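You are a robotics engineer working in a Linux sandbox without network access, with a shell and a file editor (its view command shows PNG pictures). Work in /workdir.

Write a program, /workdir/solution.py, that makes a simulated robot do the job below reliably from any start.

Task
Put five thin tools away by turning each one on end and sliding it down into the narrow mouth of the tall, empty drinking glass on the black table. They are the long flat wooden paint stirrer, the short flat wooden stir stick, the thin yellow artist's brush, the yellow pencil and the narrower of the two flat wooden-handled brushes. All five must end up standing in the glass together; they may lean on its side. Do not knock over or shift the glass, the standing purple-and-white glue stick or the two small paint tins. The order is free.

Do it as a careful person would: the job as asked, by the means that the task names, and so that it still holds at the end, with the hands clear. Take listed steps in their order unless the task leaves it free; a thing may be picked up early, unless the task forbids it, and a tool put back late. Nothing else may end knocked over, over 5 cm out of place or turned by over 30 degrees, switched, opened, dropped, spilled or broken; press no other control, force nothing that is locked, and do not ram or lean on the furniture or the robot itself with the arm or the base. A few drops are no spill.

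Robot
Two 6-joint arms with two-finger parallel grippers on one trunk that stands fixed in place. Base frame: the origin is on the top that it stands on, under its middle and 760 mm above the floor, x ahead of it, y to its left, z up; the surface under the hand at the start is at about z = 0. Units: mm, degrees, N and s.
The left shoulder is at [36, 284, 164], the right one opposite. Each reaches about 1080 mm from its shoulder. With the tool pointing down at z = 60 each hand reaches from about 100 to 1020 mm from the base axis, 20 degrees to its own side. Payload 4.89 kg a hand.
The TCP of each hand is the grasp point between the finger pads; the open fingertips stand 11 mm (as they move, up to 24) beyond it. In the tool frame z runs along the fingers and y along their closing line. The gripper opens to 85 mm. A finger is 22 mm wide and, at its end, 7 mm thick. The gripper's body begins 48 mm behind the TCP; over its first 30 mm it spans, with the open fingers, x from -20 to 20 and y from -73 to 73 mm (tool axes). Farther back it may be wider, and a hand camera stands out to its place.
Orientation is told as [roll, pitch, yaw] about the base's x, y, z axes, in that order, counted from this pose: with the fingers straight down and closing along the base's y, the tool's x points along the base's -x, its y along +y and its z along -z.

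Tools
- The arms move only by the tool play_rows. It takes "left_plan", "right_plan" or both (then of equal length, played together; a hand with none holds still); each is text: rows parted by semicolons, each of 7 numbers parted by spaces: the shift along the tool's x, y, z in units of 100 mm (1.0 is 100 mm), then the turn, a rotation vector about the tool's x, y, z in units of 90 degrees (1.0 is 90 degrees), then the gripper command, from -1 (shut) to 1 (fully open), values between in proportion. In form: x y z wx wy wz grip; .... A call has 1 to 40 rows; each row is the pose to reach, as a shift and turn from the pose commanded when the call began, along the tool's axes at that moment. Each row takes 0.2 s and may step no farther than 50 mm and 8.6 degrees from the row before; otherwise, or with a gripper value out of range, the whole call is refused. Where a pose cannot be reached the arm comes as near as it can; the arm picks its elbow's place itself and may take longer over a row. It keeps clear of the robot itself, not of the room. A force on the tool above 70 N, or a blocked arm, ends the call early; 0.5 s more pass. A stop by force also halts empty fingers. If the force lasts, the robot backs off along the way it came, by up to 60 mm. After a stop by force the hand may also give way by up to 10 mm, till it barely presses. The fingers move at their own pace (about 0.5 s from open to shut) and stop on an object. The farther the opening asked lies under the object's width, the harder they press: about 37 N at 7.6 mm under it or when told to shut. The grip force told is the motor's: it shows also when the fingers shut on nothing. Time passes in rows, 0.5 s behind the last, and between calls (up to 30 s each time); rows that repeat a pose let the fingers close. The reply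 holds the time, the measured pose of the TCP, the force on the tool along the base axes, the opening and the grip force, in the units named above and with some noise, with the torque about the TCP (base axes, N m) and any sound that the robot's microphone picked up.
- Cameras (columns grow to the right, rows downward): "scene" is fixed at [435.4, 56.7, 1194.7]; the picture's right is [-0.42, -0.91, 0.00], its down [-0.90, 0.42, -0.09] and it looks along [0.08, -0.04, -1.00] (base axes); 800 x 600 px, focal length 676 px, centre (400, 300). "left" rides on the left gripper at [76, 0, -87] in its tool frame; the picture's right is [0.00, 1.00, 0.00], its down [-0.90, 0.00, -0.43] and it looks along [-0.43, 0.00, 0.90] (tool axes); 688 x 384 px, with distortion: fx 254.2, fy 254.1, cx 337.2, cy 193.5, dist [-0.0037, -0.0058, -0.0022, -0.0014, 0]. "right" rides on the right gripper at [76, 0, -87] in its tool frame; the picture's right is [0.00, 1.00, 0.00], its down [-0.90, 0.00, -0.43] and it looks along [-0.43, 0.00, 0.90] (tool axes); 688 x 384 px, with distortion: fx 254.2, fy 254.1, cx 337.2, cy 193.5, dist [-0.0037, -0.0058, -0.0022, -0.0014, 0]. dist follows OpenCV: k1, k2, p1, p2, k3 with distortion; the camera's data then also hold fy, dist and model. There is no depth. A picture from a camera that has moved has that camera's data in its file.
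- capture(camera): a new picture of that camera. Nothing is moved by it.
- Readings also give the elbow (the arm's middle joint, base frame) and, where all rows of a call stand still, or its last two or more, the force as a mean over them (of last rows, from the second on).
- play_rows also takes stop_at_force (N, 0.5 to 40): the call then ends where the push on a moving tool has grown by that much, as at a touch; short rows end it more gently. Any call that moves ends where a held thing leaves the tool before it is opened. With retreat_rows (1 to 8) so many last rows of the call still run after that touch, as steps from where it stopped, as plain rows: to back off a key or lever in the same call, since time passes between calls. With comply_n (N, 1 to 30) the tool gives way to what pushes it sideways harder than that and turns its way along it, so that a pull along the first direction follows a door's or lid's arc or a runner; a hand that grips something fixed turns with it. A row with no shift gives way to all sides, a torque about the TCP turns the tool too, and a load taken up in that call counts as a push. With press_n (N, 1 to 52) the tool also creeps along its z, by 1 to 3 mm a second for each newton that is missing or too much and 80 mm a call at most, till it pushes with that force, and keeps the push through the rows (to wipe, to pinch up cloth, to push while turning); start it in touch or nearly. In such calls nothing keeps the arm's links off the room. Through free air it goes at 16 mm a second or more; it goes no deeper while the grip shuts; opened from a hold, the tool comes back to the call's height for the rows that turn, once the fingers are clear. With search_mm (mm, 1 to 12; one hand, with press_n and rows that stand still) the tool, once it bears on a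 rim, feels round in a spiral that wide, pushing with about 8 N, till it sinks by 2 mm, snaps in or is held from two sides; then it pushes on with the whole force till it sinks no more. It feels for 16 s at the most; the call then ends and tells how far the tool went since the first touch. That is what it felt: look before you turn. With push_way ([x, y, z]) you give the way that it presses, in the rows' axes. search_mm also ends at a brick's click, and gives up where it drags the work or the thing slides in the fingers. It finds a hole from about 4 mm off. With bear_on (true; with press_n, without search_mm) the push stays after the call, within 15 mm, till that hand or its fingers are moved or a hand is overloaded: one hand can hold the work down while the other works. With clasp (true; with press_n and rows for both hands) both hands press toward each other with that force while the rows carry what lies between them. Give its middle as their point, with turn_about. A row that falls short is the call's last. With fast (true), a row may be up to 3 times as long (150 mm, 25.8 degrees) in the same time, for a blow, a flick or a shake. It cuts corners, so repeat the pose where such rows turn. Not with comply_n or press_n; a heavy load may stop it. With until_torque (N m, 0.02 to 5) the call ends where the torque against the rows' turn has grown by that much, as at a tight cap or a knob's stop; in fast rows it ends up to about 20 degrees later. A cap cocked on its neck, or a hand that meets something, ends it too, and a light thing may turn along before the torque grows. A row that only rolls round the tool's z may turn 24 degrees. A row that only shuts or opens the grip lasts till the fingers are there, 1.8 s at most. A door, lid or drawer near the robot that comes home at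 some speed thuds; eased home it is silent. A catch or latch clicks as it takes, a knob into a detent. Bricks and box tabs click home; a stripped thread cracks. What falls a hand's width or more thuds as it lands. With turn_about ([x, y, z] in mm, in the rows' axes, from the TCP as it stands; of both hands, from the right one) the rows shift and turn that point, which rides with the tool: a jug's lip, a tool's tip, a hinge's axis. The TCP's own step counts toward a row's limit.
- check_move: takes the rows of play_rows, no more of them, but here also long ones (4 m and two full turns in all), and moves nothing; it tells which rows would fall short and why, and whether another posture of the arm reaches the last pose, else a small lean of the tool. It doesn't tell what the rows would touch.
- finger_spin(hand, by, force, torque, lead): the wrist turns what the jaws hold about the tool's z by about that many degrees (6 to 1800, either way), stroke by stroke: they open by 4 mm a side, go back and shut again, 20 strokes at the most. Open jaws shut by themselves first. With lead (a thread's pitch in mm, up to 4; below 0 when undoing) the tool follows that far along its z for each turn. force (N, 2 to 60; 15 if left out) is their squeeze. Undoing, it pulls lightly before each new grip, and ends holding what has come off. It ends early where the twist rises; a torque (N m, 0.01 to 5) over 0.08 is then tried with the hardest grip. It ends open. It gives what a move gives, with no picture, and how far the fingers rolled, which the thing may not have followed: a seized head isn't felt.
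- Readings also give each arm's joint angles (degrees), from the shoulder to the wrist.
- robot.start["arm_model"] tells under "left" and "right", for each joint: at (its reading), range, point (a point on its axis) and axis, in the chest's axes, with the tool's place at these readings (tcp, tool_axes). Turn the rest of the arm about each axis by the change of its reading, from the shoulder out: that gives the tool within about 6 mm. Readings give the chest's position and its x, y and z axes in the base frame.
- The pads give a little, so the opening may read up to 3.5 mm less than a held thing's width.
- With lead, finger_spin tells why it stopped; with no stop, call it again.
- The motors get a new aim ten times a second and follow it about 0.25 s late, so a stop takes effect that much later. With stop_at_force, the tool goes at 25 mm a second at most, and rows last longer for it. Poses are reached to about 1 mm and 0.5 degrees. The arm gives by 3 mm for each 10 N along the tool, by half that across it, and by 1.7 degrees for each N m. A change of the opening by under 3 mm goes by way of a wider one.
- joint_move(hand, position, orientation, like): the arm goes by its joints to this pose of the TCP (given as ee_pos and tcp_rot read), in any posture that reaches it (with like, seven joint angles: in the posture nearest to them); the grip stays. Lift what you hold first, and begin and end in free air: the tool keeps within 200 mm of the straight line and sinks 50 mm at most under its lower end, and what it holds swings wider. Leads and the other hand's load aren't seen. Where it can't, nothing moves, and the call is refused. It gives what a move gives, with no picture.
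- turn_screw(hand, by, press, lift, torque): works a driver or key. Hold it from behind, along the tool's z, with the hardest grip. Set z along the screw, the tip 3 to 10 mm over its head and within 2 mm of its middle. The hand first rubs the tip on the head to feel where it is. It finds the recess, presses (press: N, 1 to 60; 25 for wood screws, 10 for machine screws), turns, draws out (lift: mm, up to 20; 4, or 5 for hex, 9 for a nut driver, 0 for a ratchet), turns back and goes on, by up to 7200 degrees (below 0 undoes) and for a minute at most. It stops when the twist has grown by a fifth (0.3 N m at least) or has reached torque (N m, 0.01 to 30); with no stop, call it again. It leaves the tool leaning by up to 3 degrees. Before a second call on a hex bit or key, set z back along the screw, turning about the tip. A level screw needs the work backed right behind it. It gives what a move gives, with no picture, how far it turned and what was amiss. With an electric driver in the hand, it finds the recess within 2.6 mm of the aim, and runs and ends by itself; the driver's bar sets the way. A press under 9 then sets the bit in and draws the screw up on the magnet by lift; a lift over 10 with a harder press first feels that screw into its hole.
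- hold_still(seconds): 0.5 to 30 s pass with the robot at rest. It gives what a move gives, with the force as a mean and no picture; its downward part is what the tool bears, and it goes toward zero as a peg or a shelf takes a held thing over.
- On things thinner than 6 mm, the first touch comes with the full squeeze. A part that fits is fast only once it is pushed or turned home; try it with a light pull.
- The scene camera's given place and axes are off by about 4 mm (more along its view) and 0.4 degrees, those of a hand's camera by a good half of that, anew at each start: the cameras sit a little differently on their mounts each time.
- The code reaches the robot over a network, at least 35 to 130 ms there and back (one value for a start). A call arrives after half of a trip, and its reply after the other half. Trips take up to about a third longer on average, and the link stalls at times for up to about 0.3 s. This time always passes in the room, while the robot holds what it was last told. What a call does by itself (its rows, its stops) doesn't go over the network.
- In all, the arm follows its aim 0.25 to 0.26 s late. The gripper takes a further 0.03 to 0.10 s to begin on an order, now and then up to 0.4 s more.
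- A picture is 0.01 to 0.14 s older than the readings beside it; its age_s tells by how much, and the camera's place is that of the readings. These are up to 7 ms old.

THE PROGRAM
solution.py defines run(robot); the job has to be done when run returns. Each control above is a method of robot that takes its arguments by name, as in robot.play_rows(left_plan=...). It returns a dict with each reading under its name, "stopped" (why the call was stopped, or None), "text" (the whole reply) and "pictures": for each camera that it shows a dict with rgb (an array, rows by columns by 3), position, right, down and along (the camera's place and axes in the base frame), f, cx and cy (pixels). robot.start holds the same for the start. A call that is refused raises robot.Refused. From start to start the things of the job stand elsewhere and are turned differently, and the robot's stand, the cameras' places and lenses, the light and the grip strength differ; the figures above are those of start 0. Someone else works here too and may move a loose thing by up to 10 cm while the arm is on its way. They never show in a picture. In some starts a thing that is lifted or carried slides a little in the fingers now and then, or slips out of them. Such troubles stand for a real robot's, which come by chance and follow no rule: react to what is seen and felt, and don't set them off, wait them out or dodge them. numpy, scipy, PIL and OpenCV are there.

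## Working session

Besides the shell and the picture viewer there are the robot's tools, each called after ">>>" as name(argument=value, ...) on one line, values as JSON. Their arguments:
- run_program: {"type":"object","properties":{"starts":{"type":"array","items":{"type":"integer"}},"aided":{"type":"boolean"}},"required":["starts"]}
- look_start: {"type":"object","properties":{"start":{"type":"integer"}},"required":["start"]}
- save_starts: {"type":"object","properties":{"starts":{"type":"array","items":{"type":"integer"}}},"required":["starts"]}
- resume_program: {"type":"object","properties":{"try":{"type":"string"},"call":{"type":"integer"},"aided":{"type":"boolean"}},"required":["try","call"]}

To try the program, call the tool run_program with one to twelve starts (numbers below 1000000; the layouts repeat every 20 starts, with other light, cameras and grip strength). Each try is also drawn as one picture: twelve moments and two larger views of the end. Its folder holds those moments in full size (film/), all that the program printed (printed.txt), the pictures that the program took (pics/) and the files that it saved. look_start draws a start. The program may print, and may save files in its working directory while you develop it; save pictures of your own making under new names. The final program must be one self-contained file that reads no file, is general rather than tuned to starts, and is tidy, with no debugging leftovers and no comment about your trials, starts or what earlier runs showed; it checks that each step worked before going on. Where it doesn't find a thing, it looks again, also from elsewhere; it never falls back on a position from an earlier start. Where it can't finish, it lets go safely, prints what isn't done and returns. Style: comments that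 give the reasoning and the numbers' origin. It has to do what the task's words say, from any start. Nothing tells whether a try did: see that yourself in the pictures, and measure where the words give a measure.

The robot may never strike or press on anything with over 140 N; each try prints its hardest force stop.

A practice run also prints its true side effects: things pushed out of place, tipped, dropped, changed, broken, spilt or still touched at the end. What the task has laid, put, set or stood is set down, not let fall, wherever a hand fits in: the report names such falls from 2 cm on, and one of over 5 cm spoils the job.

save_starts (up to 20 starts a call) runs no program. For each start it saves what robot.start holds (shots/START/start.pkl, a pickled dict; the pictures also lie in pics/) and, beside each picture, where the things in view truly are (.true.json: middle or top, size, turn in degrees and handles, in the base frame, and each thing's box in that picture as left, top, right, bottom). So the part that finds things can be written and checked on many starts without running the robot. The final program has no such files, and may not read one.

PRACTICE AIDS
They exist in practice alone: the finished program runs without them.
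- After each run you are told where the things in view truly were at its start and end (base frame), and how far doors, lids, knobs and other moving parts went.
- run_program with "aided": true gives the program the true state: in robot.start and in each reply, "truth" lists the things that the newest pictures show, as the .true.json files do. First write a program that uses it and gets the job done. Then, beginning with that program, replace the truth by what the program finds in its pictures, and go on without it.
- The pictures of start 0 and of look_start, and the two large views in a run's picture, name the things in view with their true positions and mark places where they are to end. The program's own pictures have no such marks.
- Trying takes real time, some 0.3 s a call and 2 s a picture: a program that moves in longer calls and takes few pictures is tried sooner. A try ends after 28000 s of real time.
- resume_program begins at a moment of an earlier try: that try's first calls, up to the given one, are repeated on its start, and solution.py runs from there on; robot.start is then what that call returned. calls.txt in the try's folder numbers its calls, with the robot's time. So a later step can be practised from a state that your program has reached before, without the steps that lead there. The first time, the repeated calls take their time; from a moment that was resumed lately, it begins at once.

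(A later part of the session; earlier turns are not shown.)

```bash
cd /workdir && ls -la . src dev runs && cat src/a_geom.py src/b_view.py
```

```text
.:
total 48
drwxr-xr-x  9 agent agent 4096 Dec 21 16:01 .
drwxr-xr-x 22 root  root  4096 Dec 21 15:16 ..
drwxr-xr-x  2 agent agent 4096 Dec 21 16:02 cache
drwxr-xr-x  2 agent agent 4096 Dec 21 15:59 dev
drwxr-xr-x  2 agent agent 4096 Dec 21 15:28 pics
drwxr-xr-x  8 agent agent 4096 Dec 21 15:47 runs
drwxr-xr-x 22 agent agent 4096 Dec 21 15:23 shots
-rw-r--r--  1 agent agent 5866 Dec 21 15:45 solution.py
drwxr-xr-x  2 agent agent 4096 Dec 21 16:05 src
drwxr-xr-x  3 agent agent 4096 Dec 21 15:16 start0
-rw-r--r--  1 agent agent  829 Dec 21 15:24 tab.py

dev:
total 36
drwxr-xr-x 2 agent agent 4096 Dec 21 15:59 .
drwxr-xr-x 9 agent agent 4096 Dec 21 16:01 ..
-rw-r--r-- 1 agent agent 1781 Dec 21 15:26 base0.py
-rw-r--r-- 1 agent agent 4529 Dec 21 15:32 base1.py
-rw-r--r-- 1 agent agent  804 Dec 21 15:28 cam.py
-rw-r--r-- 1 agent agent 2174 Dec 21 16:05 ld.py
-rw-r--r-- 1 agent agent  587 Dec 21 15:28 mont.py
-rw-r--r-- 1 agent agent  775 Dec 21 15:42 pk.py

runs:
total 32
drwxr-xr-x 8 agent agent 4096 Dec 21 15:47 .
drwxr-xr-x 9 agent agent 4096 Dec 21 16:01 ..
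drwxr-xr-x 4 agent agent 4096 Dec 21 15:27 002_start0
drwxr-xr-x 4 agent agent 4096 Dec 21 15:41 003_start0
drwxr-xr-x 4 agent agent 4096 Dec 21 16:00 004_start1
drwxr-xr-x 4 agent agent 4096 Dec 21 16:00 004_start3
drwxr-xr-x 4 agent agent 4096 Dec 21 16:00 004_start5
drwxr-xr-x 4 agent agent 4096 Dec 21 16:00 004_start8

src:
total 44
drwxr-xr-x 2 agent agent  4096 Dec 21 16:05 .
drwxr-xr-x 9 agent agent  4096 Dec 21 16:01 ..
-rw-r--r-- 1 agent agent  1671 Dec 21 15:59 a_geom.py
-rw-r--r-- 1 agent agent  8471 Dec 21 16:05 b_view.py
-rw-r--r-- 1 agent agent 16500 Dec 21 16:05 c_find.py
import numpy as np
import cv2
from scipy import ndimage
from scipy.optimize import least_squares
from scipy.spatial.transform import Rotation

# ---------------------------------------------------------------- geometry
# Lengths are in mm, in the base frame unless a comment says "tool frame". A pose of a hand is
# (position, 3x3 matrix whose columns are the tool's axes).

UP = np.array([0.0, 0.0, 1.0])
HAND_DOWN = np.diag([-1.0, 1.0, -1.0])      # the tool's axes at roll = pitch = yaw = 0


def unit(v):
    v = np.asarray(v, float)
    return v / np.maximum(np.linalg.norm(v, axis=-1, keepdims=True), 1e-9)


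def turn(vector):
    """The rotation matrix of a rotation vector (radians)."""
    return cv2.Rodrigues(np.asarray(vector, float))[0]


def turn_between(a, b):
    """The rotation vector, in the axes a, that takes the axes a to the axes b."""
    return Rotation.from_matrix(a.T @ b).as_rotvec()


def heading(degrees):
    return np.array([np.cos(np.radians(degrees)), np.sin(np.radians(degrees)), 0.0])


def bearing(v):
    return np.degrees(np.arctan2(v[1], v[0]))


def hand_axes(yaw, lift=0.0):
    """Fingers down, then raised by `lift` degrees toward the heading `yaw`; the camera trails."""
    return turn(UP * np.radians(yaw)) @ turn([0, -np.radians(lift), 0]) @ HAND_DOWN


def ramp(x, zero, one):
    """A soft threshold: 0 at `zero`, 1 at `one`."""
    return np.clip((x - zero) / (one - zero), 0, 1)


def fingertip(opening):
    """How far the fingertips stand beyond the TCP: 11 mm when open, 24 mm when shut, as they
    swing on parallel links 57 mm long."""
    return min(24.0, np.sqrt(57.1 ** 2 - (opening / 2 - 4.9) ** 2) - 32.0)


# ---------------------------------------------------------------- pictures

class Mount:
    """Where a hand camera sits, in the tool frame: as given, plus what calibrate() finds."""

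    PLACE = np.array([75.7, 0.0, -87.0])
    AXES = np.column_stack([[0, 1, 0], unit([-0.902, 0, -0.431]), unit([-0.431, 0, 0.902])])

    def __init__(self):
        self.adjust(np.zeros(6))

    def adjust(self, error):
        """error: a shift, and a turn in mm at 200 mm, so that both weigh alike in a fit."""
        self.error = np.array(error)
        self.place = self.PLACE + error[:3]
        self.axes = self.AXES @ turn(error[3:] / 200)


class View:
    """A hand camera's picture without its distortion, with the hand's pose when it was taken."""

    def __init__(self, picture, hand_pose, opening, mount):
        self.hand_pose, self.mount = hand_pose, mount
        # The given centre counts from the picture's corner, OpenCV from the first pixel's middle.
        self.lens = np.array([[picture["f"], 0, picture["cx"] - 0.5],
                              [0, picture.get("fy", picture["f"]), picture["cy"] - 0.5], [0, 0, 1]])
        height, width = picture["rgb"].shape[:2]
        maps = cv2.initUndistortRectifyMap(self.lens, np.asarray(picture.get("dist", np.zeros(5)), float),
                                           None, self.lens, (width, height), cv2.CV_32FC1)
        self.rgb = cv2.remap(np.asarray(picture["rgb"], np.uint8)[..., :3], *maps, cv2.INTER_CUBIC,
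                             borderMode=cv2.BORDER_REPLICATE).astype(np.float32)
        # The root of the brightness shows the black table's things as well as the white cloth's.
        self.grey = np.sqrt(self.rgb.mean(2) / 255)
        self.seen = self._unhidden(opening)
        self.kept = {}

    @property
    def eye(self):
        return self.hand_pose[0] + self.hand_pose[1] @ self.mount.place

    @property
    def axes(self):
        return self.hand_pose[1] @ self.mount.axes

    def project(self, points):
        """Pixels and depths of points."""
        rays = (points - self.eye) @ (self.axes @ self.lens.T)
        depth = np.maximum(rays[..., 2], 1.0)
        return rays[..., :2] / depth[..., None], depth

    def _unhidden(self, opening):
        """1 where the room shows, 0 on the hand's own fingers, links and palm."""
        seen = np.zeros(self.grey.shape, np.uint8)
        seen[2:-2, 2:-2] = 1
        half, tip = opening / 2, fingertip(opening)
        # Each part is the hull of (half width in x, y, z) in the tool frame, 2 mm too large.
        parts = ([(12, half - 1, tip + 2), (12, half + 9, tip + 2), (12, half + 17, tip - 10),
                  (12, half - 1, tip - 40), (14, half + 22, tip - 40)],
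                 [(20, half + 1, tip - 36), (13, half + 28, tip - 36), (20, half / 2 + 2, -45), (16, 76, -50)],
                 [(14, 0, -52), (14, 40, -52), (14, 0, -58), (14, 40, -58)])
        for part in parts:
            for side in (-1, 1):
                corners = np.array([(s * x, side * y, z) for x, y, z in part for s in (-1, 1)])
                pixels = self.project(self.hand_pose[0] + corners @ self.hand_pose[1].T)[0]
                cv2.fillConvexPoly(seen, cv2.convexHull(np.round(pixels).astype(np.int32)), 0)
        return seen.astype(np.float32)

    def sample(self, image, pixels):
        """Values of an image at pixels of any shape (..., 2); 0 outside of it."""
        flat = pixels.reshape(-1, 2).astype(np.float32)
        padded = np.zeros((-(-len(flat) // 1024) * 1024, 2), np.float32)
        padded[:len(flat)] = np.clip(flat, -9, 9999)
        values = cv2.remap(image, padded.reshape(-1, 1024, 2), None, cv2.INTER_LINEAR)
        return values.reshape(len(padded), -1)[:len(flat)].reshape(pixels.shape[:-1] + image.shape[2:])

    def colours(self, blur):
        """Per pixel: grey, warmth (yellow against blue), redness (red against green), how far
        it is burnt out, and whether it is seen."""
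        if blur not in self.kept:
            rgb = cv2.GaussianBlur(self.rgb, (0, 0), blur)
            total = rgb.sum(2) + 30      # 30 keeps the grain of dark pixels from counting as colour
            tint = np.dstack([rgb @ np.float32([1, 1, -2]), rgb @ np.float32([1, -1, 0])]) / total[..., None]
            # The camera's colour cast is what the black table and the fingers show.
            dark = (total > 70) & (total < 230) & (np.abs(tint[..., 0]) < 0.13)
            if dark.any():
                tint -= np.median(tint[dark], axis=0)
            self.kept[blur] = np.dstack([np.sqrt(rgb.mean(2) / 255), tint, ramp(rgb[..., 1], 235, 250),
                                         self.seen]).astype(np.float32)
        return self.kept[blur]

    def features(self):
        """SIFT features: their rays in the camera's axes, and their descriptors."""
        if "sift" not in self.kept:
            sift = cv2.SIFT_create(contrastThreshold=0.015, enable_precise_upscale=True)
            points, descriptors = sift.detectAndCompute((self.grey * 255).astype(np.uint8),
                                                        self.seen.astype(np.uint8))
            sharp = [i for i, p in enumerate(points) if p.size < 8]
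            pixels = np.array([points[i].pt + (1,) for i in sharp]).reshape(-1, 3)
            self.kept["sift"] = pixels @ np.linalg.inv(self.lens).T, descriptors[sharp] if sharp else None
        return self.kept["sift"]


def calibrate(views, mounts):
    """Finds how the hand cameras sit on their mounts (off by about 2 mm and 0.2 degrees): the
    rays to a feature that two pictures share have to meet. Tells the number of such features."""
    pairs = []
    for i, a in enumerate(views):
        for b in views[:i]:
            (rays_a, of_a), (rays_b, of_b) = a.features(), b.features()
            if min(len(rays_a), len(rays_b)) < 2 or np.linalg.norm(a.eye - b.eye) < 30:
                continue
            good = [m for m, n in cv2.BFMatcher().knnMatch(of_a, of_b, k=2) if m.distance < 0.8 * n.distance]
            if good:
                pairs.append((a, b, rays_a[[m.queryIdx for m in good]], rays_b[[m.trainIdx for m in good]]))
    if not pairs:
        return 0

    def misses(errors):
        """Sampson's distances, in pixels."""
        for mount, error in zip(mounts, errors.reshape(-1, 6)):
            mount.adjust(error)
        out = []
        for a, b, rays_a, rays_b in pairs:
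            base, in_a, in_b = unit(a.eye - b.eye), rays_a @ a.axes.T, rays_b @ b.axes.T
            line_a, line_b = np.cross(base, in_a), np.cross(base, in_b)
            slope = np.hypot(np.linalg.norm(line_a @ b.axes[:, :2], axis=1),
                             np.linalg.norm(line_b @ a.axes[:, :2], axis=1))
            out.append(a.lens[0, 0] * np.sum(line_a * in_b, 1) / slope)
        return np.concatenate(out)

    errors = np.concatenate([mount.error for mount in mounts])
    for gate in (5.0, 1.5):     # the mounts' errors explain up to 5 px; true matches end within 1.5
        near = np.abs(misses(errors)) < gate
        errors = least_squares(lambda e: np.r_[misses(e)[near], 0.1 * e], errors,
                               loss="cauchy", f_scale=0.4).x
    return int(np.sum(np.abs(misses(errors)) < 1.0))


class Grid:
    """Cells over the part of the table that the arms reach, indexed [x, y]."""

    def __init__(self, cell, low=(130, -480), high=(1180, 600)):
        self.cell, self.low = cell, np.array(low, float)
        self.shape = tuple(int(n) for n in (np.array(high) - self.low) // cell)
        self.xy = self.low + cell * np.moveaxis(np.indices(self.shape), 0, -1)

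    def warp(self, view, image, z):
        """An image laid onto the level plane at the height z."""
        plane = np.column_stack([[0, self.cell, 0], [self.cell, 0, 0], np.r_[self.low, z] - view.eye])
        return cv2.warpPerspective(image, view.lens @ view.axes.T @ plane, self.shape[::-1],
                                   flags=cv2.INTER_LINEAR | cv2.WARP_INVERSE_MAP)

    def weight(self, view, z):
        """How much a view counts for each cell: not where it is hidden, and less beyond 450 mm,
        where a pixel covers 2 mm and more."""
        away = np.sum((self.xy - view.eye[:2]) ** 2, -1) + (z - view.eye[2]) ** 2
        ahead = (self.xy - view.eye[:2]) @ view.axes[:2, 2] + (z - view.eye[2]) * view.axes[2, 2] > 50
        return (self.warp(view, view.seen, z) * np.minimum(1, 450 ** 2 / away) ** 1.5 * ahead).astype(np.float32)
```

```bash
cd /workdir && cat src/c_find.py
```

```text
# ---------------------------------------------------------------- finding things

def maximise(score, spread, rng, rounds=12, tries=160):
    """The cross-entropy method, starting at zero. score(steps, progress) rates many steps at once."""
    best, cover = np.zeros(len(spread)), np.diag(np.square(spread, dtype=float))
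    for i in range(rounds):
        steps = rng.multivariate_normal(best, cover, tries, method="eigh")
        steps[0] = best
        elite = steps[np.argsort(-score(steps, i / (rounds - 1)))[:tries // 8]]
        cover = 0.3 * cover + 0.7 * (elite - best).T @ (elite - best) / len(elite)
        best = elite.mean(0)
    return best


# Upright round things: the radius and height of the rim that shows them, and the least score that
# counts as finding one (about two thirds of what they give; nothing else gives as much).
ROUND = {"stand": (170, 68, 0.25), "cup": (37, 45, 0.36), "tin": (36, 72, 0.3),
         "glue": (12, 97, 0.33), "glass": (30, 150, 0.2)}


def rim_peaks(views, kind):
    """Places where the edges in all views together lie on a level ring of a round thing's size,
    best first, as (score, xy)."""
    radius, height, least = ROUND[kind]
    grid = Grid(2)
    edges, weights = 0, 1
    for view in views:
        grey = cv2.GaussianBlur(grid.warp(view, view.grey, height), (0, 0), 0.6)
        slope = (cv2.Sobel(grey, cv2.CV_32F, 0, 1) + 1j * cv2.Sobel(grey, cv2.CV_32F, 1, 0)) / 8
        weight = grid.weight(view, height)
        # Squared, a slope keeps its line but not its sign; 0.012 a cell is the table's own mottling.
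        edges = edges + weight * slope ** 2 / (np.abs(slope) ** 2 + 0.012 ** 2)
        weights = weights + weight
    edges = (edges / weights).astype(np.complex64)
    reach = int(radius / grid.cell) + 4
    x, y = np.mgrid[-reach:reach + 1, -reach:reach + 1] * grid.cell
    ring = np.exp(-0.5 * ((np.hypot(x, y) - radius) / 2) ** 2)
    ring = ring / ring.sum() * np.exp(2j * np.arctan2(y, x))
    score = cv2.filter2D(edges.real, -1, ring.real) + cv2.filter2D(edges.imag, -1, ring.imag)
    peaks = np.argwhere((score == ndimage.maximum_filter(score, 25)) & (score > least))
    return sorted(((float(score[x, y]), grid.xy[x, y]) for x, y in peaks), key=lambda p: -p[0])


def find_round_things(views):
    """{kind: [xy, ...]}. Two things cannot share a place, so the plainer kinds are taken first:
    a cup's rim also makes a ring of the glass's size higher up."""
    found = {kind: [] for kind in ROUND}
    for kind in ROUND:
        for _, xy in rim_peaks(views, kind):
            if all(np.linalg.norm(xy - other) > ROUND[kind][0] + ROUND[k][0] - 6
                   for k in ROUND for other in found[k]):
                found[kind].append(xy)
    return found


def rim_scores(views, centres):
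    """For each view and each centre: the share of the glass's rim along which an edge runs."""
    angles = np.radians(np.arange(0, 360, 4))
    outward = np.column_stack([np.cos(angles), np.sin(angles), 0 * angles])
    along = np.cross(UP, outward)
    rim = np.c_[centres, np.full(len(centres), GLASS_HEIGHT)][:, None]
    scores = []
    for view in views:
        image, total = view.colours(0.6), 0
        # The wall is 2.5 mm thick: both its edges count, less what a slanting edge would give.
        for radius in (GLASS_MOUTH, GLASS_MOUTH + 2.5):
            points = rim + radius * outward
            pixels = view.project(points)[0]
            tangent = unit(view.project(points + along)[0] - pixels)
            steps = np.stack([tangent[..., ::-1] * [1, -1], tangent]) * 0.8
            ahead, behind = view.sample(image, pixels + steps), view.sample(image, pixels - steps)
            across, slanting = np.abs(ahead[..., 0] - behind[..., 0])
            seen = (ahead[..., 4] * behind[..., 4]).min(0)
            total = total + (seen * (across - slanting) / (across + slanting + 0.03)).mean(-1) / 2
        scores.append(total)
    return np.array(scores)


def fit_glass(views, xy, rng, spread=3.0):
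    """The middle of the glass's mouth, and its score in each view."""
    xy = xy + maximise(lambda steps, _: rim_scores(views, xy + steps).sum(0), [spread] * 2, rng, 7, 96)
    return xy, rim_scores(views, xy[None])[:, 0]


# Colours as (warmth, its tolerance, redness, its tolerance, least grey), read off close pictures.
WOOD, PALE_WOOD = (0.16, 0.08, 0.035, 0.035, 0.5), (0.08, 0.06, 0.03, 0.03, 0.45)
YELLOW, ORANGE = (0.50, 0.25, 0.055, 0.04, 0.35), (0.50, 0.25, 0.13, 0.05, 0.35)
STEEL, BRASS = (-0.04, 0.07, 0.0, 0.03, 0.2), (0.11, 0.09, 0.04, 0.04, 0.35)
BRISTLE, RUBBER = (0.17, 0.09, 0.04, 0.035, 0.35), (0.10, 0.10, 0.13, 0.07, 0.35)


def colour_match(colours, expected):
    """How well pixels of View.colours() fit a colour, 0 to 1. A burnt-out pixel may be any."""
    warmth, warmth_off, redness, redness_off, grey = np.moveaxis(np.asarray(expected, np.float32), -1, 0)
    off = ((colours[..., 1] - warmth) / warmth_off) ** 2 + ((colours[..., 2] - redness) / redness_off) ** 2
    return np.maximum(ramp(colours[..., 0], grey - 0.15, grey) / (1 + off ** 2 / 2), 0.5 * colours[..., 3])


class Tool:
    """A tool's shape. Stations count in mm from its foot, the end that goes into the glass first.
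    outline: (station, half width); bands: (last station, colour); thickness: None if round."""

    def __init__(self, name, outline, bands, thickness=None, reversible=False):
        self.name, self.flat, self.reversible = name, thickness is not None, reversible
        self.outline, self.bands = np.array(outline, float), bands
        self.length = self.outline[-1, 0]
        self.thickness = thickness or 2 * self.outline[:, 1].max()
        # Where its edges are looked for: at both sides of 26 stations, and across each band's end.
        stations = np.linspace(3, self.length - 3, 26)
        ends = [(0, bands[0][1], -1)] + [(end, colour, 1) for end, colour in bands] \
            + [(end, after[1], -1) for (end, _), after in zip(bands, bands[1:])]
        edges = [(s, side, 0, self.colour(s), 0.75 / 52) for s in stations for side in (-1, 1)] \
            + [(s, side, way, colour, 0.25 / 3 / len(ends)) for s, colour, way in ends for side in (-0.3, 0, 0.3)]
        self.stations, self.sides, self.ways, self.colours, self.weights = map(np.array, zip(*edges))

    def half_width(self, station):
        return np.interp(station, *self.outline.T)

    def colour(self, station):
        return next(colour for end, colour in self.bands if station <= end)


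def lolly_outline(length, half):
    end = [(half * (1 - np.cos(a)), half * np.sin(a)) for a in np.radians([15, 40, 65, 90])]
    return [(0, end[0][1])] + end + [(length - s, w) for s, w in end[::-1]] + [(length, end[0][1])]


def chip_brush(name, half):
    return Tool(name, [(0, 3), (2, 4.5), (6, 7.7), (15, 9.2), (35, 10.2), (55, 9.7), (75, 8.2), (90, 7.6),
                       (100, 8.2), (110, half - 5), (119, half - 0.6), (128, half), (194, half)],
                [(128, PALE_WOOD), (159, STEEL), (194, BRISTLE)], thickness=7)


# Sizes as measured in close pictures. Brushes stand on their handles, which spares the bristles.
STICK = Tool("stir stick", lolly_outline(150, 9), [(150, WOOD)], thickness=2, reversible=True)
PADDLE = Tool("paint stirrer", lolly_outline(250, 13), [(250, WOOD)], thickness=4, reversible=True)
PENCIL = Tool("pencil", [(0, 3.7), (24, 3.9), (160, 3.9), (172, 0.8)],
              [(10, RUBBER), (23.5, STEEL), (160, YELLOW), (172, WOOD)], reversible=True)
ARTIST_BRUSH = Tool("artist's brush", [(0, 1.4), (40, 3.0), (85, 4), (120, 4), (134, 3.6), (145, 3.3), (180, 4.4)],
                    [(134, ORANGE), (168, BRASS), (180, BRASS)])
NARROW_BRUSH, WIDE_BRUSH = chip_brush("narrow brush", 15), chip_brush("wide brush", 20)

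# The glass: 150 mm tall, its floor 14 mm thick, the inner radius 28.5 mm at the mouth and 24 mm
# at the floor.
GLASS_HEIGHT, GLASS_FLOOR, GLASS_MOUTH, GLASS_WELL = 150.0, 14.0, 28.5, 24.0


class Lie:
    """How a tool lies (or many guesses at once): its foot, its axis from the foot up, and the way
    its width runs, which is level unless given."""

    def __init__(self, foot, axis, across=None):
        self.foot, self.axis = np.asarray(foot, float), unit(axis)
        across = np.cross(UP + [1e-6, 0, 0], self.axis) if across is None else across
        self.across = unit(across - self.axis * np.sum(across * self.axis, -1, keepdims=True))
        self.normal = np.cross(self.axis, self.across)

    def at(self, stations):
        stations = np.asarray(stations, float)
        if self.foot.ndim == 1:
            return self.foot + stations[..., None] * self.axis
        return self.foot[:, None] + stations[..., None] * self.axis[:, None]

    def pick(self, i):
        return Lie(self.foot[i], self.axis[i], self.across[i])

    def stepped(self, steps, length):
        """Moved by steps of (along; foot across, foot normal; head across, head normal; roll in
        degrees)."""
        along, foot_a, foot_n, head_a, head_n, roll = np.moveaxis(steps[..., None], -2, 0)
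        foot = self.foot + along * self.axis + foot_a * self.across + foot_n * self.normal
        axis = length * self.axis + (head_a - foot_a) * self.across + (head_n - foot_n) * self.normal
        return Lie(foot, axis, np.cos(np.radians(roll)) * self.across + np.sin(np.radians(roll)) * self.normal)

    def out_of(self, pose):
        """From the tool frame of a hand at this pose to the base frame."""
        return Lie(pose[0] + pose[1] @ self.foot, pose[1] @ self.axis, pose[1] @ self.across)

    def into(self, pose):
        return self.out_of((-pose[1].T @ pose[0], pose[1].T))


def edge_scores(view, tool, lies, blur):
    """For many lies: how plainly the tool's edges show, with its colour on their inner side, and
    the share of them that is in sight."""
    points = lies.at(tool.stations)
    pixels, depth = view.project(points)
    sideways = unit(np.cross(lies.axis[:, None], points - view.eye))
    half = tool.half_width(tool.stations) + 0 * depth
    if tool.flat:
        half = half * np.abs(np.sum(sideways * lies.across[:, None], -1)) \
            + tool.thickness / 2 * np.abs(np.sum(sideways * lies.normal[:, None], -1))
    to_side = view.project(points + sideways * half[..., None])[0] - pixels
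    lengthways = unit(view.project(points + lies.axis[:, None])[0] - pixels)
    gap, width = 0.4 + blur, np.linalg.norm(to_side, axis=-1, keepdims=True)
    side, way = tool.sides[:, None], tool.ways[:, None]
    edge = pixels + side * to_side
    outward = np.where(way == 0, side * unit(to_side), way * lengthways)
    image = view.colours(blur)
    inner = view.sample(image, edge - outward * np.where(way == 0, np.minimum(gap, width), gap))
    outer = view.sample(image, edge + outward * gap)
    # The colour is judged deeper inside, where the background does not bleed in.
    core = view.sample(image, edge - outward * np.where(way == 0, np.minimum(2.5 * gap, width), 2.5 * gap))
    contrast = np.linalg.norm((inner - outer)[..., :3] * [0.7, 1, 1], axis=-1)
    seen = inner[..., 4] * outer[..., 4] * (depth > 30)
    plain = colour_match(core, tool.colours) * contrast / (contrast + 0.08)
    return (plain * seen) @ tool.weights, seen @ tool.weights


def lie_scores(views, tool, lies, blur=0.6):
    """The mean score over the views; what no view shows earns little."""
    total, seen = np.sum([edge_scores(view, tool, lies, blur) for view in views], axis=0)
    return total / np.maximum(seen, 0.6 * len(views))


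def lie_score(views, tool, lie):
    return float(lie_scores(views, tool, lie.stepped(np.zeros((1, 6)), tool.length))[0]) if views else 0.0


def fit_lie(views, tool, lie, spread, rng, rounds=12):
    """The lie near this one that fits the views best, and its score."""
    def score(steps, progress):
        blur = 2.0 if progress < 0.2 else 1.2 if progress < 0.5 else 0.6
        return lie_scores(views, tool, lie.stepped(steps, tool.length), blur)

    best = lie.stepped(maximise(score, spread, rng, rounds), tool.length)
    return best, lie_score(views, tool, best)


def best_views(views, tool, lie, count=5):
    """The views that show most of a lie in most pixels."""
    def worth(view):
        pixels, depth = view.project(lie.at(np.linspace(0, tool.length, 9)))
        return np.mean(view.sample(view.seen, pixels)) ** 2 / np.linalg.norm(lie.at(tool.length / 2) - view.eye)

    return [view for view in sorted(views, key=worth, reverse=True)[:count] if worth(view) > 0.3 / 900]


class Votes:
    """Where in the room the views agree on a narrow streak of a tool's colour."""

    LEVELS = np.arange(2, 166, 5)

    def __init__(self, views):
        self.grid = Grid(3)
        streaks = []
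        for view in views:
            colours = view.colours(0.6)
            warm = colours[..., 1] * ramp(colours[..., 0], 0.3, 0.45)
            # Warmer than the surroundings, and no wider than 31 px: 30 mm seen from 250 mm.
            narrow = cv2.morphologyEx(warm, cv2.MORPH_TOPHAT, np.ones((31, 31), np.uint8))
            streaks.append(np.dstack([ramp(narrow, 0.03, 0.08) * ramp(warm, 0.4, 0.3),
                                      colour_match(colours, YELLOW) * ramp(narrow, 0.1, 0.25),
                                      colour_match(colours, ORANGE) * ramp(narrow, 0.1, 0.25)]).astype(np.float32))
        layers = []
        for z in self.LEVELS:
            weights = [self.grid.weight(view, z)[..., None] for view in views]
            layers.append(sum(w * self.grid.warp(view, s, z) for view, s, w in zip(views, streaks, weights))
                          / (sum(weights) + 0.7))
        self.votes = np.stack(layers, axis=2)
        self.low, self.cell = np.r_[self.grid.low, self.LEVELS[0]], np.array([3, 3, 5])

    def guesses(self, tool, rng, count=14):
        """Lies along lines through two well-voted cells, the best of them and all different."""
        colours = [colour for _, colour in tool.bands]
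        votes = self.votes[..., 1 if YELLOW in colours else 2 if ORANGE in colours else 0]
        # Of each column of cells only the best height counts.
        tops = votes.max(2)
        cells = np.argwhere(tops > 0.3 * tops.max())
        points = self.low + self.cell * np.c_[cells, votes.argmax(2)[tuple(cells.T)]]
        if len(points) < 2:
            return []
        odds = tops[tuple(cells.T)].astype(float) ** 2
        a, b = points[rng.choice(len(points), (2, 600000), p=odds / odds.sum())]
        apart = np.linalg.norm(a - b, axis=1) / tool.length
        a, b = [p[(apart > 0.25) & (apart < 0.9)][:100000] for p in (a, b)]
        lies = Lie(a - unit(b - a) * rng.uniform(0, 0.4 * tool.length, (len(a), 1)), b - a)

        def mean_votes(points):
            index = np.clip(np.round((points - self.low) / self.cell).astype(int), 0, np.array(votes.shape) - 1)
            return votes[tuple(np.moveaxis(index, -1, 0))].mean(1)

        stations = [s for s in np.linspace(4, tool.length - 4, 16)
                    if tool.colour(s) in (WOOD, PALE_WOOD, YELLOW, ORANGE, BRISTLE)]
        blank = [s for s in np.linspace(4, tool.length - 4, 16) if tool.colour(s) == STEEL]
        score = mean_votes(lies.at(stations)) - 0.3 * mean_votes(lies.at([-10, tool.length + 10] + blank))
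        ends, chosen = lies.at([0, tool.length]), []
        while len(chosen) < count and len(score) and score.max() > 0.05:
            i = int(np.argmax(score))
            chosen.append(lies.pick(i))
            score[np.linalg.norm(ends - ends[i], axis=2).max(1) < 22] = 0
        return chosen


def search_tool(views, votes, tool, rng):
    """The lies of a tool that the views allow, best first, as (score, lie)."""
    found = []
    for lie in votes.guesses(tool, rng):
        near = best_views(views, tool, lie)
        if len(near) >= 2:
            lie, score = fit_lie(near, tool, lie, [7, 3, 4, 3, 4, 0], rng, rounds=7)
            found.append((score, lie, near))
    found = [fit_lie(near, tool, lie, [3, 1.5, 2, 1.5, 2, 0], rng, rounds=8) + (near,)
             for _, lie, near in sorted(found, key=lambda f: -f[0])[:4]]
    return sorted(((score, lie) for lie, score, near in found if not is_wide_brush(near, tool, lie, score, rng)),
                  key=lambda f: -f[0])


def is_wide_brush(views, tool, lie, score, rng):
    """The two flat brushes differ only in the width of the head."""
    return tool is NARROW_BRUSH and fit_lie(views, WIDE_BRUSH, lie, [2, 1, 1, 2, 1, 0], rng, rounds=7)[1] > score
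```

```bash
cd /workdir && cat dev/base1.py dev/ld.py dev/pk.py; cat solution.py | tail -80
```

```text
import numpy as np, cv2, pickle, time
from scipy.spatial.transform import Rotation as Rot
UP=np.array([0,0,1.])
R0=np.diag([-1.,1.,-1.])
def unit(v):
    v=np.asarray(v,float); return v/np.linalg.norm(v)
def rpy2R(a): return Rot.from_euler('xyz',a,degrees=True).as_matrix()@R0
def rotv(w): return cv2.Rodrigues(np.asarray(w,float))[0]
def logR(R): return Rot.from_matrix(R).as_rotvec()
def frame(z,xhint):
    z=unit(z); x=np.asarray(xhint,float); x=unit(x-z*(x@z)); return np.column_stack([x,np.cross(z,x),z])
def azim(d): return np.array([np.cos(np.radians(d)),np.sin(np.radians(d)),0])
CAM_P=np.array([76.,0,-87]); 
CAM_R=np.column_stack([[0,1,0],unit([-.9023,0,-.431]),unit([-.431,0,.9023])])
def look_pose(eye,target,up):
    a=unit(np.asarray(target,float)-eye); d=-np.asarray(up,float); d=unit(d-a*(d@a)); r=np.cross(d,a)
    R=np.column_stack([r,d,a])@CAM_R.T
    return np.asarray(eye,float)-R@CAM_P,R
J=[0,1,3,4,5,6]
class Kin:
    def __init__(s,start,h):
        m=start['arm_model'][h]; o=np.array(start['chest position'])
        s.q0=np.radians(m['at'])[J]; s.lim=np.radians(m['range'])[J]
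        s.pt=np.array(m['point'])[J]+o; s.ax=np.array([unit(m['axis'][j]) for j in J])
        s.p0=np.array(start[h+'_ee_pos']); s.R0=rpy2R(start[h+'_tcp_rot'])
    def fk(s,q):
        R=np.eye(3); t=np.zeros(3); P=[];A=[]
        for k in range(6):
            P.append(R@s.pt[k]+t); A.append(R@s.ax[k])
            r=rotv(s.ax[k]*(q[k]-s.q0[k])); t=t+R@(s.pt[k]-r@s.pt[k]); R=R@r
        return R@s.p0+t,R@s.R0,np.array(P),np.array(A)
    def ik(s,p,R,q):
        q=np.array(q,float)
        for i in range(60):
            p1,R1,P,A=s.fk(q); e=np.r_[p-p1,200*logR(R@R1.T)]
            if np.linalg.norm(e)<.05:
                for k in range(6):
                    if q[k]>s.lim[k,1]: q[k]-=2*np.pi
                    elif q[k]<s.lim[k,0]: q[k]+=2*np.pi
                return q
            Jm=np.vstack([np.cross(A,p1-P).T,200*A.T]); dq=Jm.T@np.linalg.solve(Jm@Jm.T+25*np.eye(6),e)
            q+=dq*min(1,.4/np.abs(dq).max())
        return None
class Bot:
    def __init__(s,robot):
        s.r=robot; s.last=robot.start; s.grip={'left':85.,'right':85.}; s.n=0
        s.kin={h:Kin(robot.start,h) for h in s.grip}
    def pose(s,h): return np.array(s.last[h+'_ee_pos']),rpy2R(s.last[h+'_tcp_rot'])
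    def q(s,h): return np.radians(s.last[h+'_joint angles'])[J]
    def play(s,h,poses,tag='',**kw):
        while poses:
            p0,Ra=s.pose(h); part,poses=poses[:40],poses[40:]
            rows=';'.join(' '.join('%.5f'%v for v in [*(Ra.T@(p-p0)/100),*(logR(Ra.T@R)*2/np.pi),s.grip[h]/42.5-1]) for p,R in part)
            s.last=s.r.play_rows(**{h+'_plan':rows},**kw)
            p1,R1=s.pose(h); p,R=part[-1]
            print(tag,h,len(part),'at',p1,'err',np.round(p1-p,1),round(np.degrees(np.linalg.norm(logR(R1.T@R))),2),s.last['stopped'],np.round(np.degrees(s.q(h))),'F',s.last[h+'_ft_force'],'open',s.last[h+'_opening'],s.last[h+'_finger_force'],'t',s.last['t'],'fk',np.round(s.kin[h].fk(s.q(h))[0]-p1,1))
            if s.last['stopped']: print(s.last['text']); break
        return s.last
    def line(s,h,p,R=None,step=30,ang=6,**kw):
        p0,Ra=s.pose(h); p=np.asarray(p,float); R=Ra if R is None else R
        w=logR(Ra.T@R); n=max(1,int(np.ceil(1.5*max(np.linalg.norm(p-p0)/step,np.degrees(np.linalg.norm(w))/ang))))
        t=np.arange(1,n+1)/n; t=t*t*(3-2*t)
        return s.play(h,[(p0+(p-p0)*k,Ra@rotv(w*k)) for k in t]+[(p,R)],**kw)
    def go(s,h,p,R,**kw):
        K=s.kin[h]; q0=s.q(h); q1=K.ik(p,R,K.q0); 
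        p0,Ra=s.pose(h); pf,Rf=K.fk(q0)[:2]
        ts=np.linspace(0,1,101); F=[K.fk(q0+(q1-q0)*t)[:2] for t in ts]
        m=max(max(np.linalg.norm(a[0]-b[0])/45,np.degrees(np.linalg.norm(logR(a[1].T@b[1])))/7.8) for a,b in zip(F,F[1:]))*100
        n=int(np.ceil(m*1.5))+1; t=np.arange(1,n+1)/n; t=t*t*(3-2*t); out=[]
        for k in t:
            a,b=K.fk(q0+(q1-q0)*k)[:2]; out.append((a+(p0-pf)*(1-k),b@rotv(logR(Rf.T@Ra)*(1-k))))
        return s.play(h,out+out[-1:],**kw)
    def jaw(s,h,w):
        s.grip[h]=w; return s.play(h,[s.pose(h)]*2,tag='jaw')
    def snap(s,c,name):
        r=s.r.capture(camera=c); s.n+=1; r['state']=s.last
        pickle.dump(r,open(f'{s.n:02d}_{name}.pkl','wb'))
        return r
def grasp_pose(T,u,n,alpha,sA,depth):
    a=np.radians(alpha); n=unit(n-u*(n@u)); z=-u*np.cos(a)-n*np.sin(a); x=-u*np.sin(a)+n*np.cos(a)
    return T+u*(sA+11*np.sin(a)+24*np.cos(a))+n*(11*np.cos(a)+24*np.sin(a)-depth),np.column_stack([x,np.cross(z,x),z])
import glob,pickle,sys,time
for f in sorted(glob.glob('/workdir/src/[a-e]_*.py')): exec(compile(open(f).read(),f,'exec'))
np.set_printoptions(suppress=True,precision=2,linewidth=200)
def rpy2R(a): return Rotation.from_euler('xyz',a,degrees=True).as_matrix()@HAND_DOWN
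def load(run,cal=True):
    M={'left':Mount(),'right':Mount()}; V=[]
    for f in sorted(glob.glob(run+'/[0-9]*.pkl'),key=lambda f:int(f.split('/')[-1].split('_')[0])):
        r=pickle.load(open(f,'rb')); h,c=list(r['pictures'].items())[0]
        if h=='scene': continue
        s=r['state']; v=View(c,(np.array(s[h+'_ee_pos']),rpy2R(s[h+'_tcp_rot'])),s[h+'_opening'],M[h])
        v.tag=f.split('/')[-1][:-4]; v.hand=h; v.truth={t['name']:t for t in r.get('truth',[])}; V.append(v)
    import os
    if cal:
        if os.path.exists('/workdir/cache/'+run.split('/')[-1]+'.npy'):
            for m,e in zip(M.values(),np.load('/workdir/cache/'+run.split('/')[-1]+'.npy')): m.adjust(e)
        else:
            t=time.time(); n=calibrate([v for v in V if 'survey' in v.tag][:16],list(M.values())); print('cal',n,[m.error for m in M.values()],time.time()-t)
            try: np.save('/workdir/cache/'+run.split('/')[-1]+'.npy',[m.error for m in M.values()])
            except OSError: pass
    return V
def save(name,ims,cols):
    ims=[np.clip(i if i.ndim==3 else np.dstack([i]*3),0,255).astype(np.uint8) for i in ims]
    h=max(i.shape[0] for i in ims); w=max(i.shape[1] for i in ims)
    M=np.zeros((h*((len(ims)+cols-1)//cols),w*cols,3),np.uint8)
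    for k,i in enumerate(ims): M[k//cols*h:k//cols*h+i.shape[0],k%cols*w:k%cols*w+i.shape[1]]=i
    cv2.imwrite('/workdir/pics/'+name,M[...,::-1])
TN={STICK:'wooden stir stick',PADDLE:'wooden paint paddle',PENCIL:'pencil',ARTIST_BRUSH:'yellow artist brush',NARROW_BRUSH:'narrow chip brush'}
def describe(tool,lie): return f'mid {lie.at(tool.length/2).round(1)} yaw {bearing(lie.axis):.1f} tilt {np.degrees(np.arcsin(lie.axis[2])):.1f}'
def draw(v,tool,lie,im,sc=1,col=(0,255,0)):
    for s,sd in zip(tool.stations,tool.sides):
        q=(v.project(lie.at(s)+lie.across*sd*tool.half_width(s))[0]+.5)*sc-.5; cv2.circle(im,(int(q[0]),int(q[1])),1,col,-1)
import sys,pickle,glob,cv2,numpy as np
# pk.py out cols scale run n[:crop] ...
out,cols,sc,run=sys.argv[1],int(sys.argv[2]),float(sys.argv[3]),sys.argv[4]
ims=[]
for a in sys.argv[5:]:
    n,*c=a.split(':'); f=glob.glob(f'{run}/{int(n):02d}_*.pkl')[0]
    im=list(pickle.load(open(f,'rb'))['pictures'].values())[0]['rgb']
    if c: x0,y0,x1,y1=map(int,c[0].split(',')); im=im[y0:y1,x0:x1]
    im=cv2.resize(im,None,fx=sc,fy=sc,interpolation=cv2.INTER_CUBIC); cv2.putText(im,f.split('/')[-1],(3,12),0,.45,(0,255,0)); ims.append(im)
h=max(i.shape[0] for i in ims); w=max(i.shape[1] for i in ims)
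M=np.zeros((h*((len(ims)+cols-1)//cols),w*cols,3),np.uint8)
for k,i in enumerate(ims): M[k//cols*h:k//cols*h+i.shape[0],k%cols*w:k%cols*w+i.shape[1]]=i
cv2.imwrite(out,M[...,::-1])
        m=start['arm_model'][h]; o=np.array(start['chest position'])
        s.q0=np.radians(m['at'])[J]; s.lim=np.radians(m['range'])[J]
        s.pt=np.array(m['point'])[J]+o; s.ax=np.array([unit(m['axis'][j]) for j in J])
        s.p0=np.array(start[h+'_ee_pos']); s.R0=rpy2R(start[h+'_tcp_rot'])
    def fk(s,q):
        R=np.eye(3); t=np.zeros(3); P=[];A=[]
        for k in range(6):
            P.append(R@s.pt[k]+t); A.append(R@s.ax[k])
            r=rotv(s.ax[k]*(q[k]-s.q0[k])); t=t+R@(s.pt[k]-r@s.pt[k]); R=R@r
        return R@s.p0+t,R@s.R0,np.array(P),np.array(A)
    def ik(s,p,R,q):
        q=np.array(q,float)
        for i in range(60):
            p1,R1,P,A=s.fk(q); e=np.r_[p-p1,200*logR(R@R1.T)]
            if np.linalg.norm(e)<.05:
                for k in range(6):
                    if q[k]>s.lim[k,1]: q[k]-=2*np.pi
                    elif q[k]<s.lim[k,0]: q[k]+=2*np.pi
                return q
            Jm=np.vstack([np.cross(A,p1-P).T,200*A.T]); dq=Jm.T@np.linalg.solve(Jm@Jm.T+25*np.eye(6),e)
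            q+=dq*min(1,.4/np.abs(dq).max())
        return None
class Bot:
    def __init__(s,robot):
        s.r=robot; s.last=robot.start; s.grip={'left':85.,'right':85.}; s.n=0
        s.kin={h:Kin(robot.start,h) for h in s.grip}
    def pose(s,h): return np.array(s.last[h+'_ee_pos']),rpy2R(s.last[h+'_tcp_rot'])
    def q(s,h): return np.radians(s.last[h+'_joint angles'])[J]
    def play(s,h,poses,tag='',**kw):
        while poses:
            p0,Ra=s.pose(h); part,poses=poses[:40],poses[40:]
            rows=';'.join(' '.join('%.5f'%v for v in [*(Ra.T@(p-p0)/100),*(logR(Ra.T@R)*2/np.pi),s.grip[h]/42.5-1]) for p,R in part)
            s.last=s.r.play_rows(**{h+'_plan':rows},**kw)
            p1,R1=s.pose(h); p,R=part[-1]
            print(tag,h,len(part),'at',p1,'err',np.round(p1-p,1),round(np.degrees(np.linalg.norm(logR(R1.T@R))),2),s.last['stopped'],np.round(np.degrees(s.q(h))),'F',s.last[h+'_ft_force'],'open',s.last[h+'_opening'],s.last[h+'_finger_force'],'t',s.last['t'],'fk',np.round(s.kin[h].fk(s.q(h))[0]-p1,1))
            if s.last['stopped']: print(s.last['text']); break
        return s.last
    def line(s,h,p,R=None,step=30,ang=6,**kw):
        p0,Ra=s.pose(h); p=np.asarray(p,float); R=Ra if R is None else R
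        w=logR(Ra.T@R); n=max(1,int(np.ceil(1.5*max(np.linalg.norm(p-p0)/step,np.degrees(np.linalg.norm(w))/ang))))
        t=np.arange(1,n+1)/n; t=t*t*(3-2*t)
        return s.play(h,[(p0+(p-p0)*k,Ra@rotv(w*k)) for k in t]+[(p,R)],**kw)
    def go(s,h,p,R,**kw):
        K=s.kin[h]; q0=s.q(h); q1=K.ik(p,R,K.q0); 
        p0,Ra=s.pose(h); pf,Rf=K.fk(q0)[:2]
        ts=np.linspace(0,1,101); F=[K.fk(q0+(q1-q0)*t)[:2] for t in ts]
        m=max(max(np.linalg.norm(a[0]-b[0])/45,np.degrees(np.linalg.norm(logR(a[1].T@b[1])))/7.8) for a,b in zip(F,F[1:]))*100
        n=int(np.ceil(m*1.5))+1; t=np.arange(1,n+1)/n; t=t*t*(3-2*t); out=[]
        for k in t:
            a,b=K.fk(q0+(q1-q0)*k)[:2]; out.append((a+(p0-pf)*(1-k),b@rotv(logR(Rf.T@Ra)*(1-k))))
        return s.play(h,out+out[-1:],**kw)
    def jaw(s,h,w):
        s.grip[h]=w; return s.play(h,[s.pose(h)]*2,tag='jaw')
    def snap(s,c,name):
        r=s.r.capture(camera=c); s.n+=1; r['state']=s.last
        pickle.dump(r,open(f'{s.n:02d}_{name}.pkl','wb'))
        return r
def grasp_pose(T,u,n,alpha,sA,depth):
    a=np.radians(alpha); n=unit(n-u*(n@u)); z=-u*np.cos(a)-n*np.sin(a); x=-u*np.sin(a)+n*np.cos(a)
    return T+u*(sA+11*np.sin(a)+24*np.cos(a))+n*(11*np.cos(a)+24*np.sin(a)-depth),np.column_stack([x,np.cross(z,x),z])
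def eye_pose(eye,yaw,tilt=0):
    R=rotv(UP*np.radians(yaw))@rotv([0,np.radians(tilt),0])@R0
    return np.asarray(eye,float)-R@CAM_P,R
def run(robot):
    b=Bot(robot)
    T={t['name']:t for t in robot.start['truth']}
    b.go('left',np.array([330,470,400.]),R0)
    for e,yaw,tilt in [((250,-200,380),0,0),((420,-330,400),90,0),((680,-250,400),70,-10),((400,-50,380),-80,10),((330,-130,270),10,25)]:
        b.go('right',*eye_pose(e,yaw,tilt)); b.snap('right','survey')
    b.go('right',np.array([330,-470,400.]),R0)
    b.snap('scene','scene')
    for e,yaw,tilt in [((400,330,400),0,0),((650,330,400),10,0),((800,330,380),-90,0),((720,80,380),-10,-10),((620,160,400),-90,10),((560,0,400),70,0),((420,80,400),0,0),((300,-80,380),-30,10)]:
        b.go('left',*eye_pose(e,yaw,tilt)); b.snap('left','survey')
    c=np.array(T['yellow artist brush']['centre'],float) if 'yellow artist brush' in T else np.array([375,-164,42.])
    for e,yaw,tilt in [((-40,-10,190),0,5),((-10,80,190),-70,5),((-10,-100,200),60,10)]:
        b.go('left',*eye_pose(c+e,yaw,tilt)); b.snap('left','brush')
    b.line('left',b.pose('left')[0]+UP*200)
    g=np.array(T['tall glass']['centre'],float); g[2]=0
    for e,yaw,tilt in [((-60,0,330),0,5),((0,70,330),-90,5),((-20,-70,330),70,5)]:
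        b.go('left',*eye_pose(g+e,yaw,tilt)); b.snap('left','glass')
```

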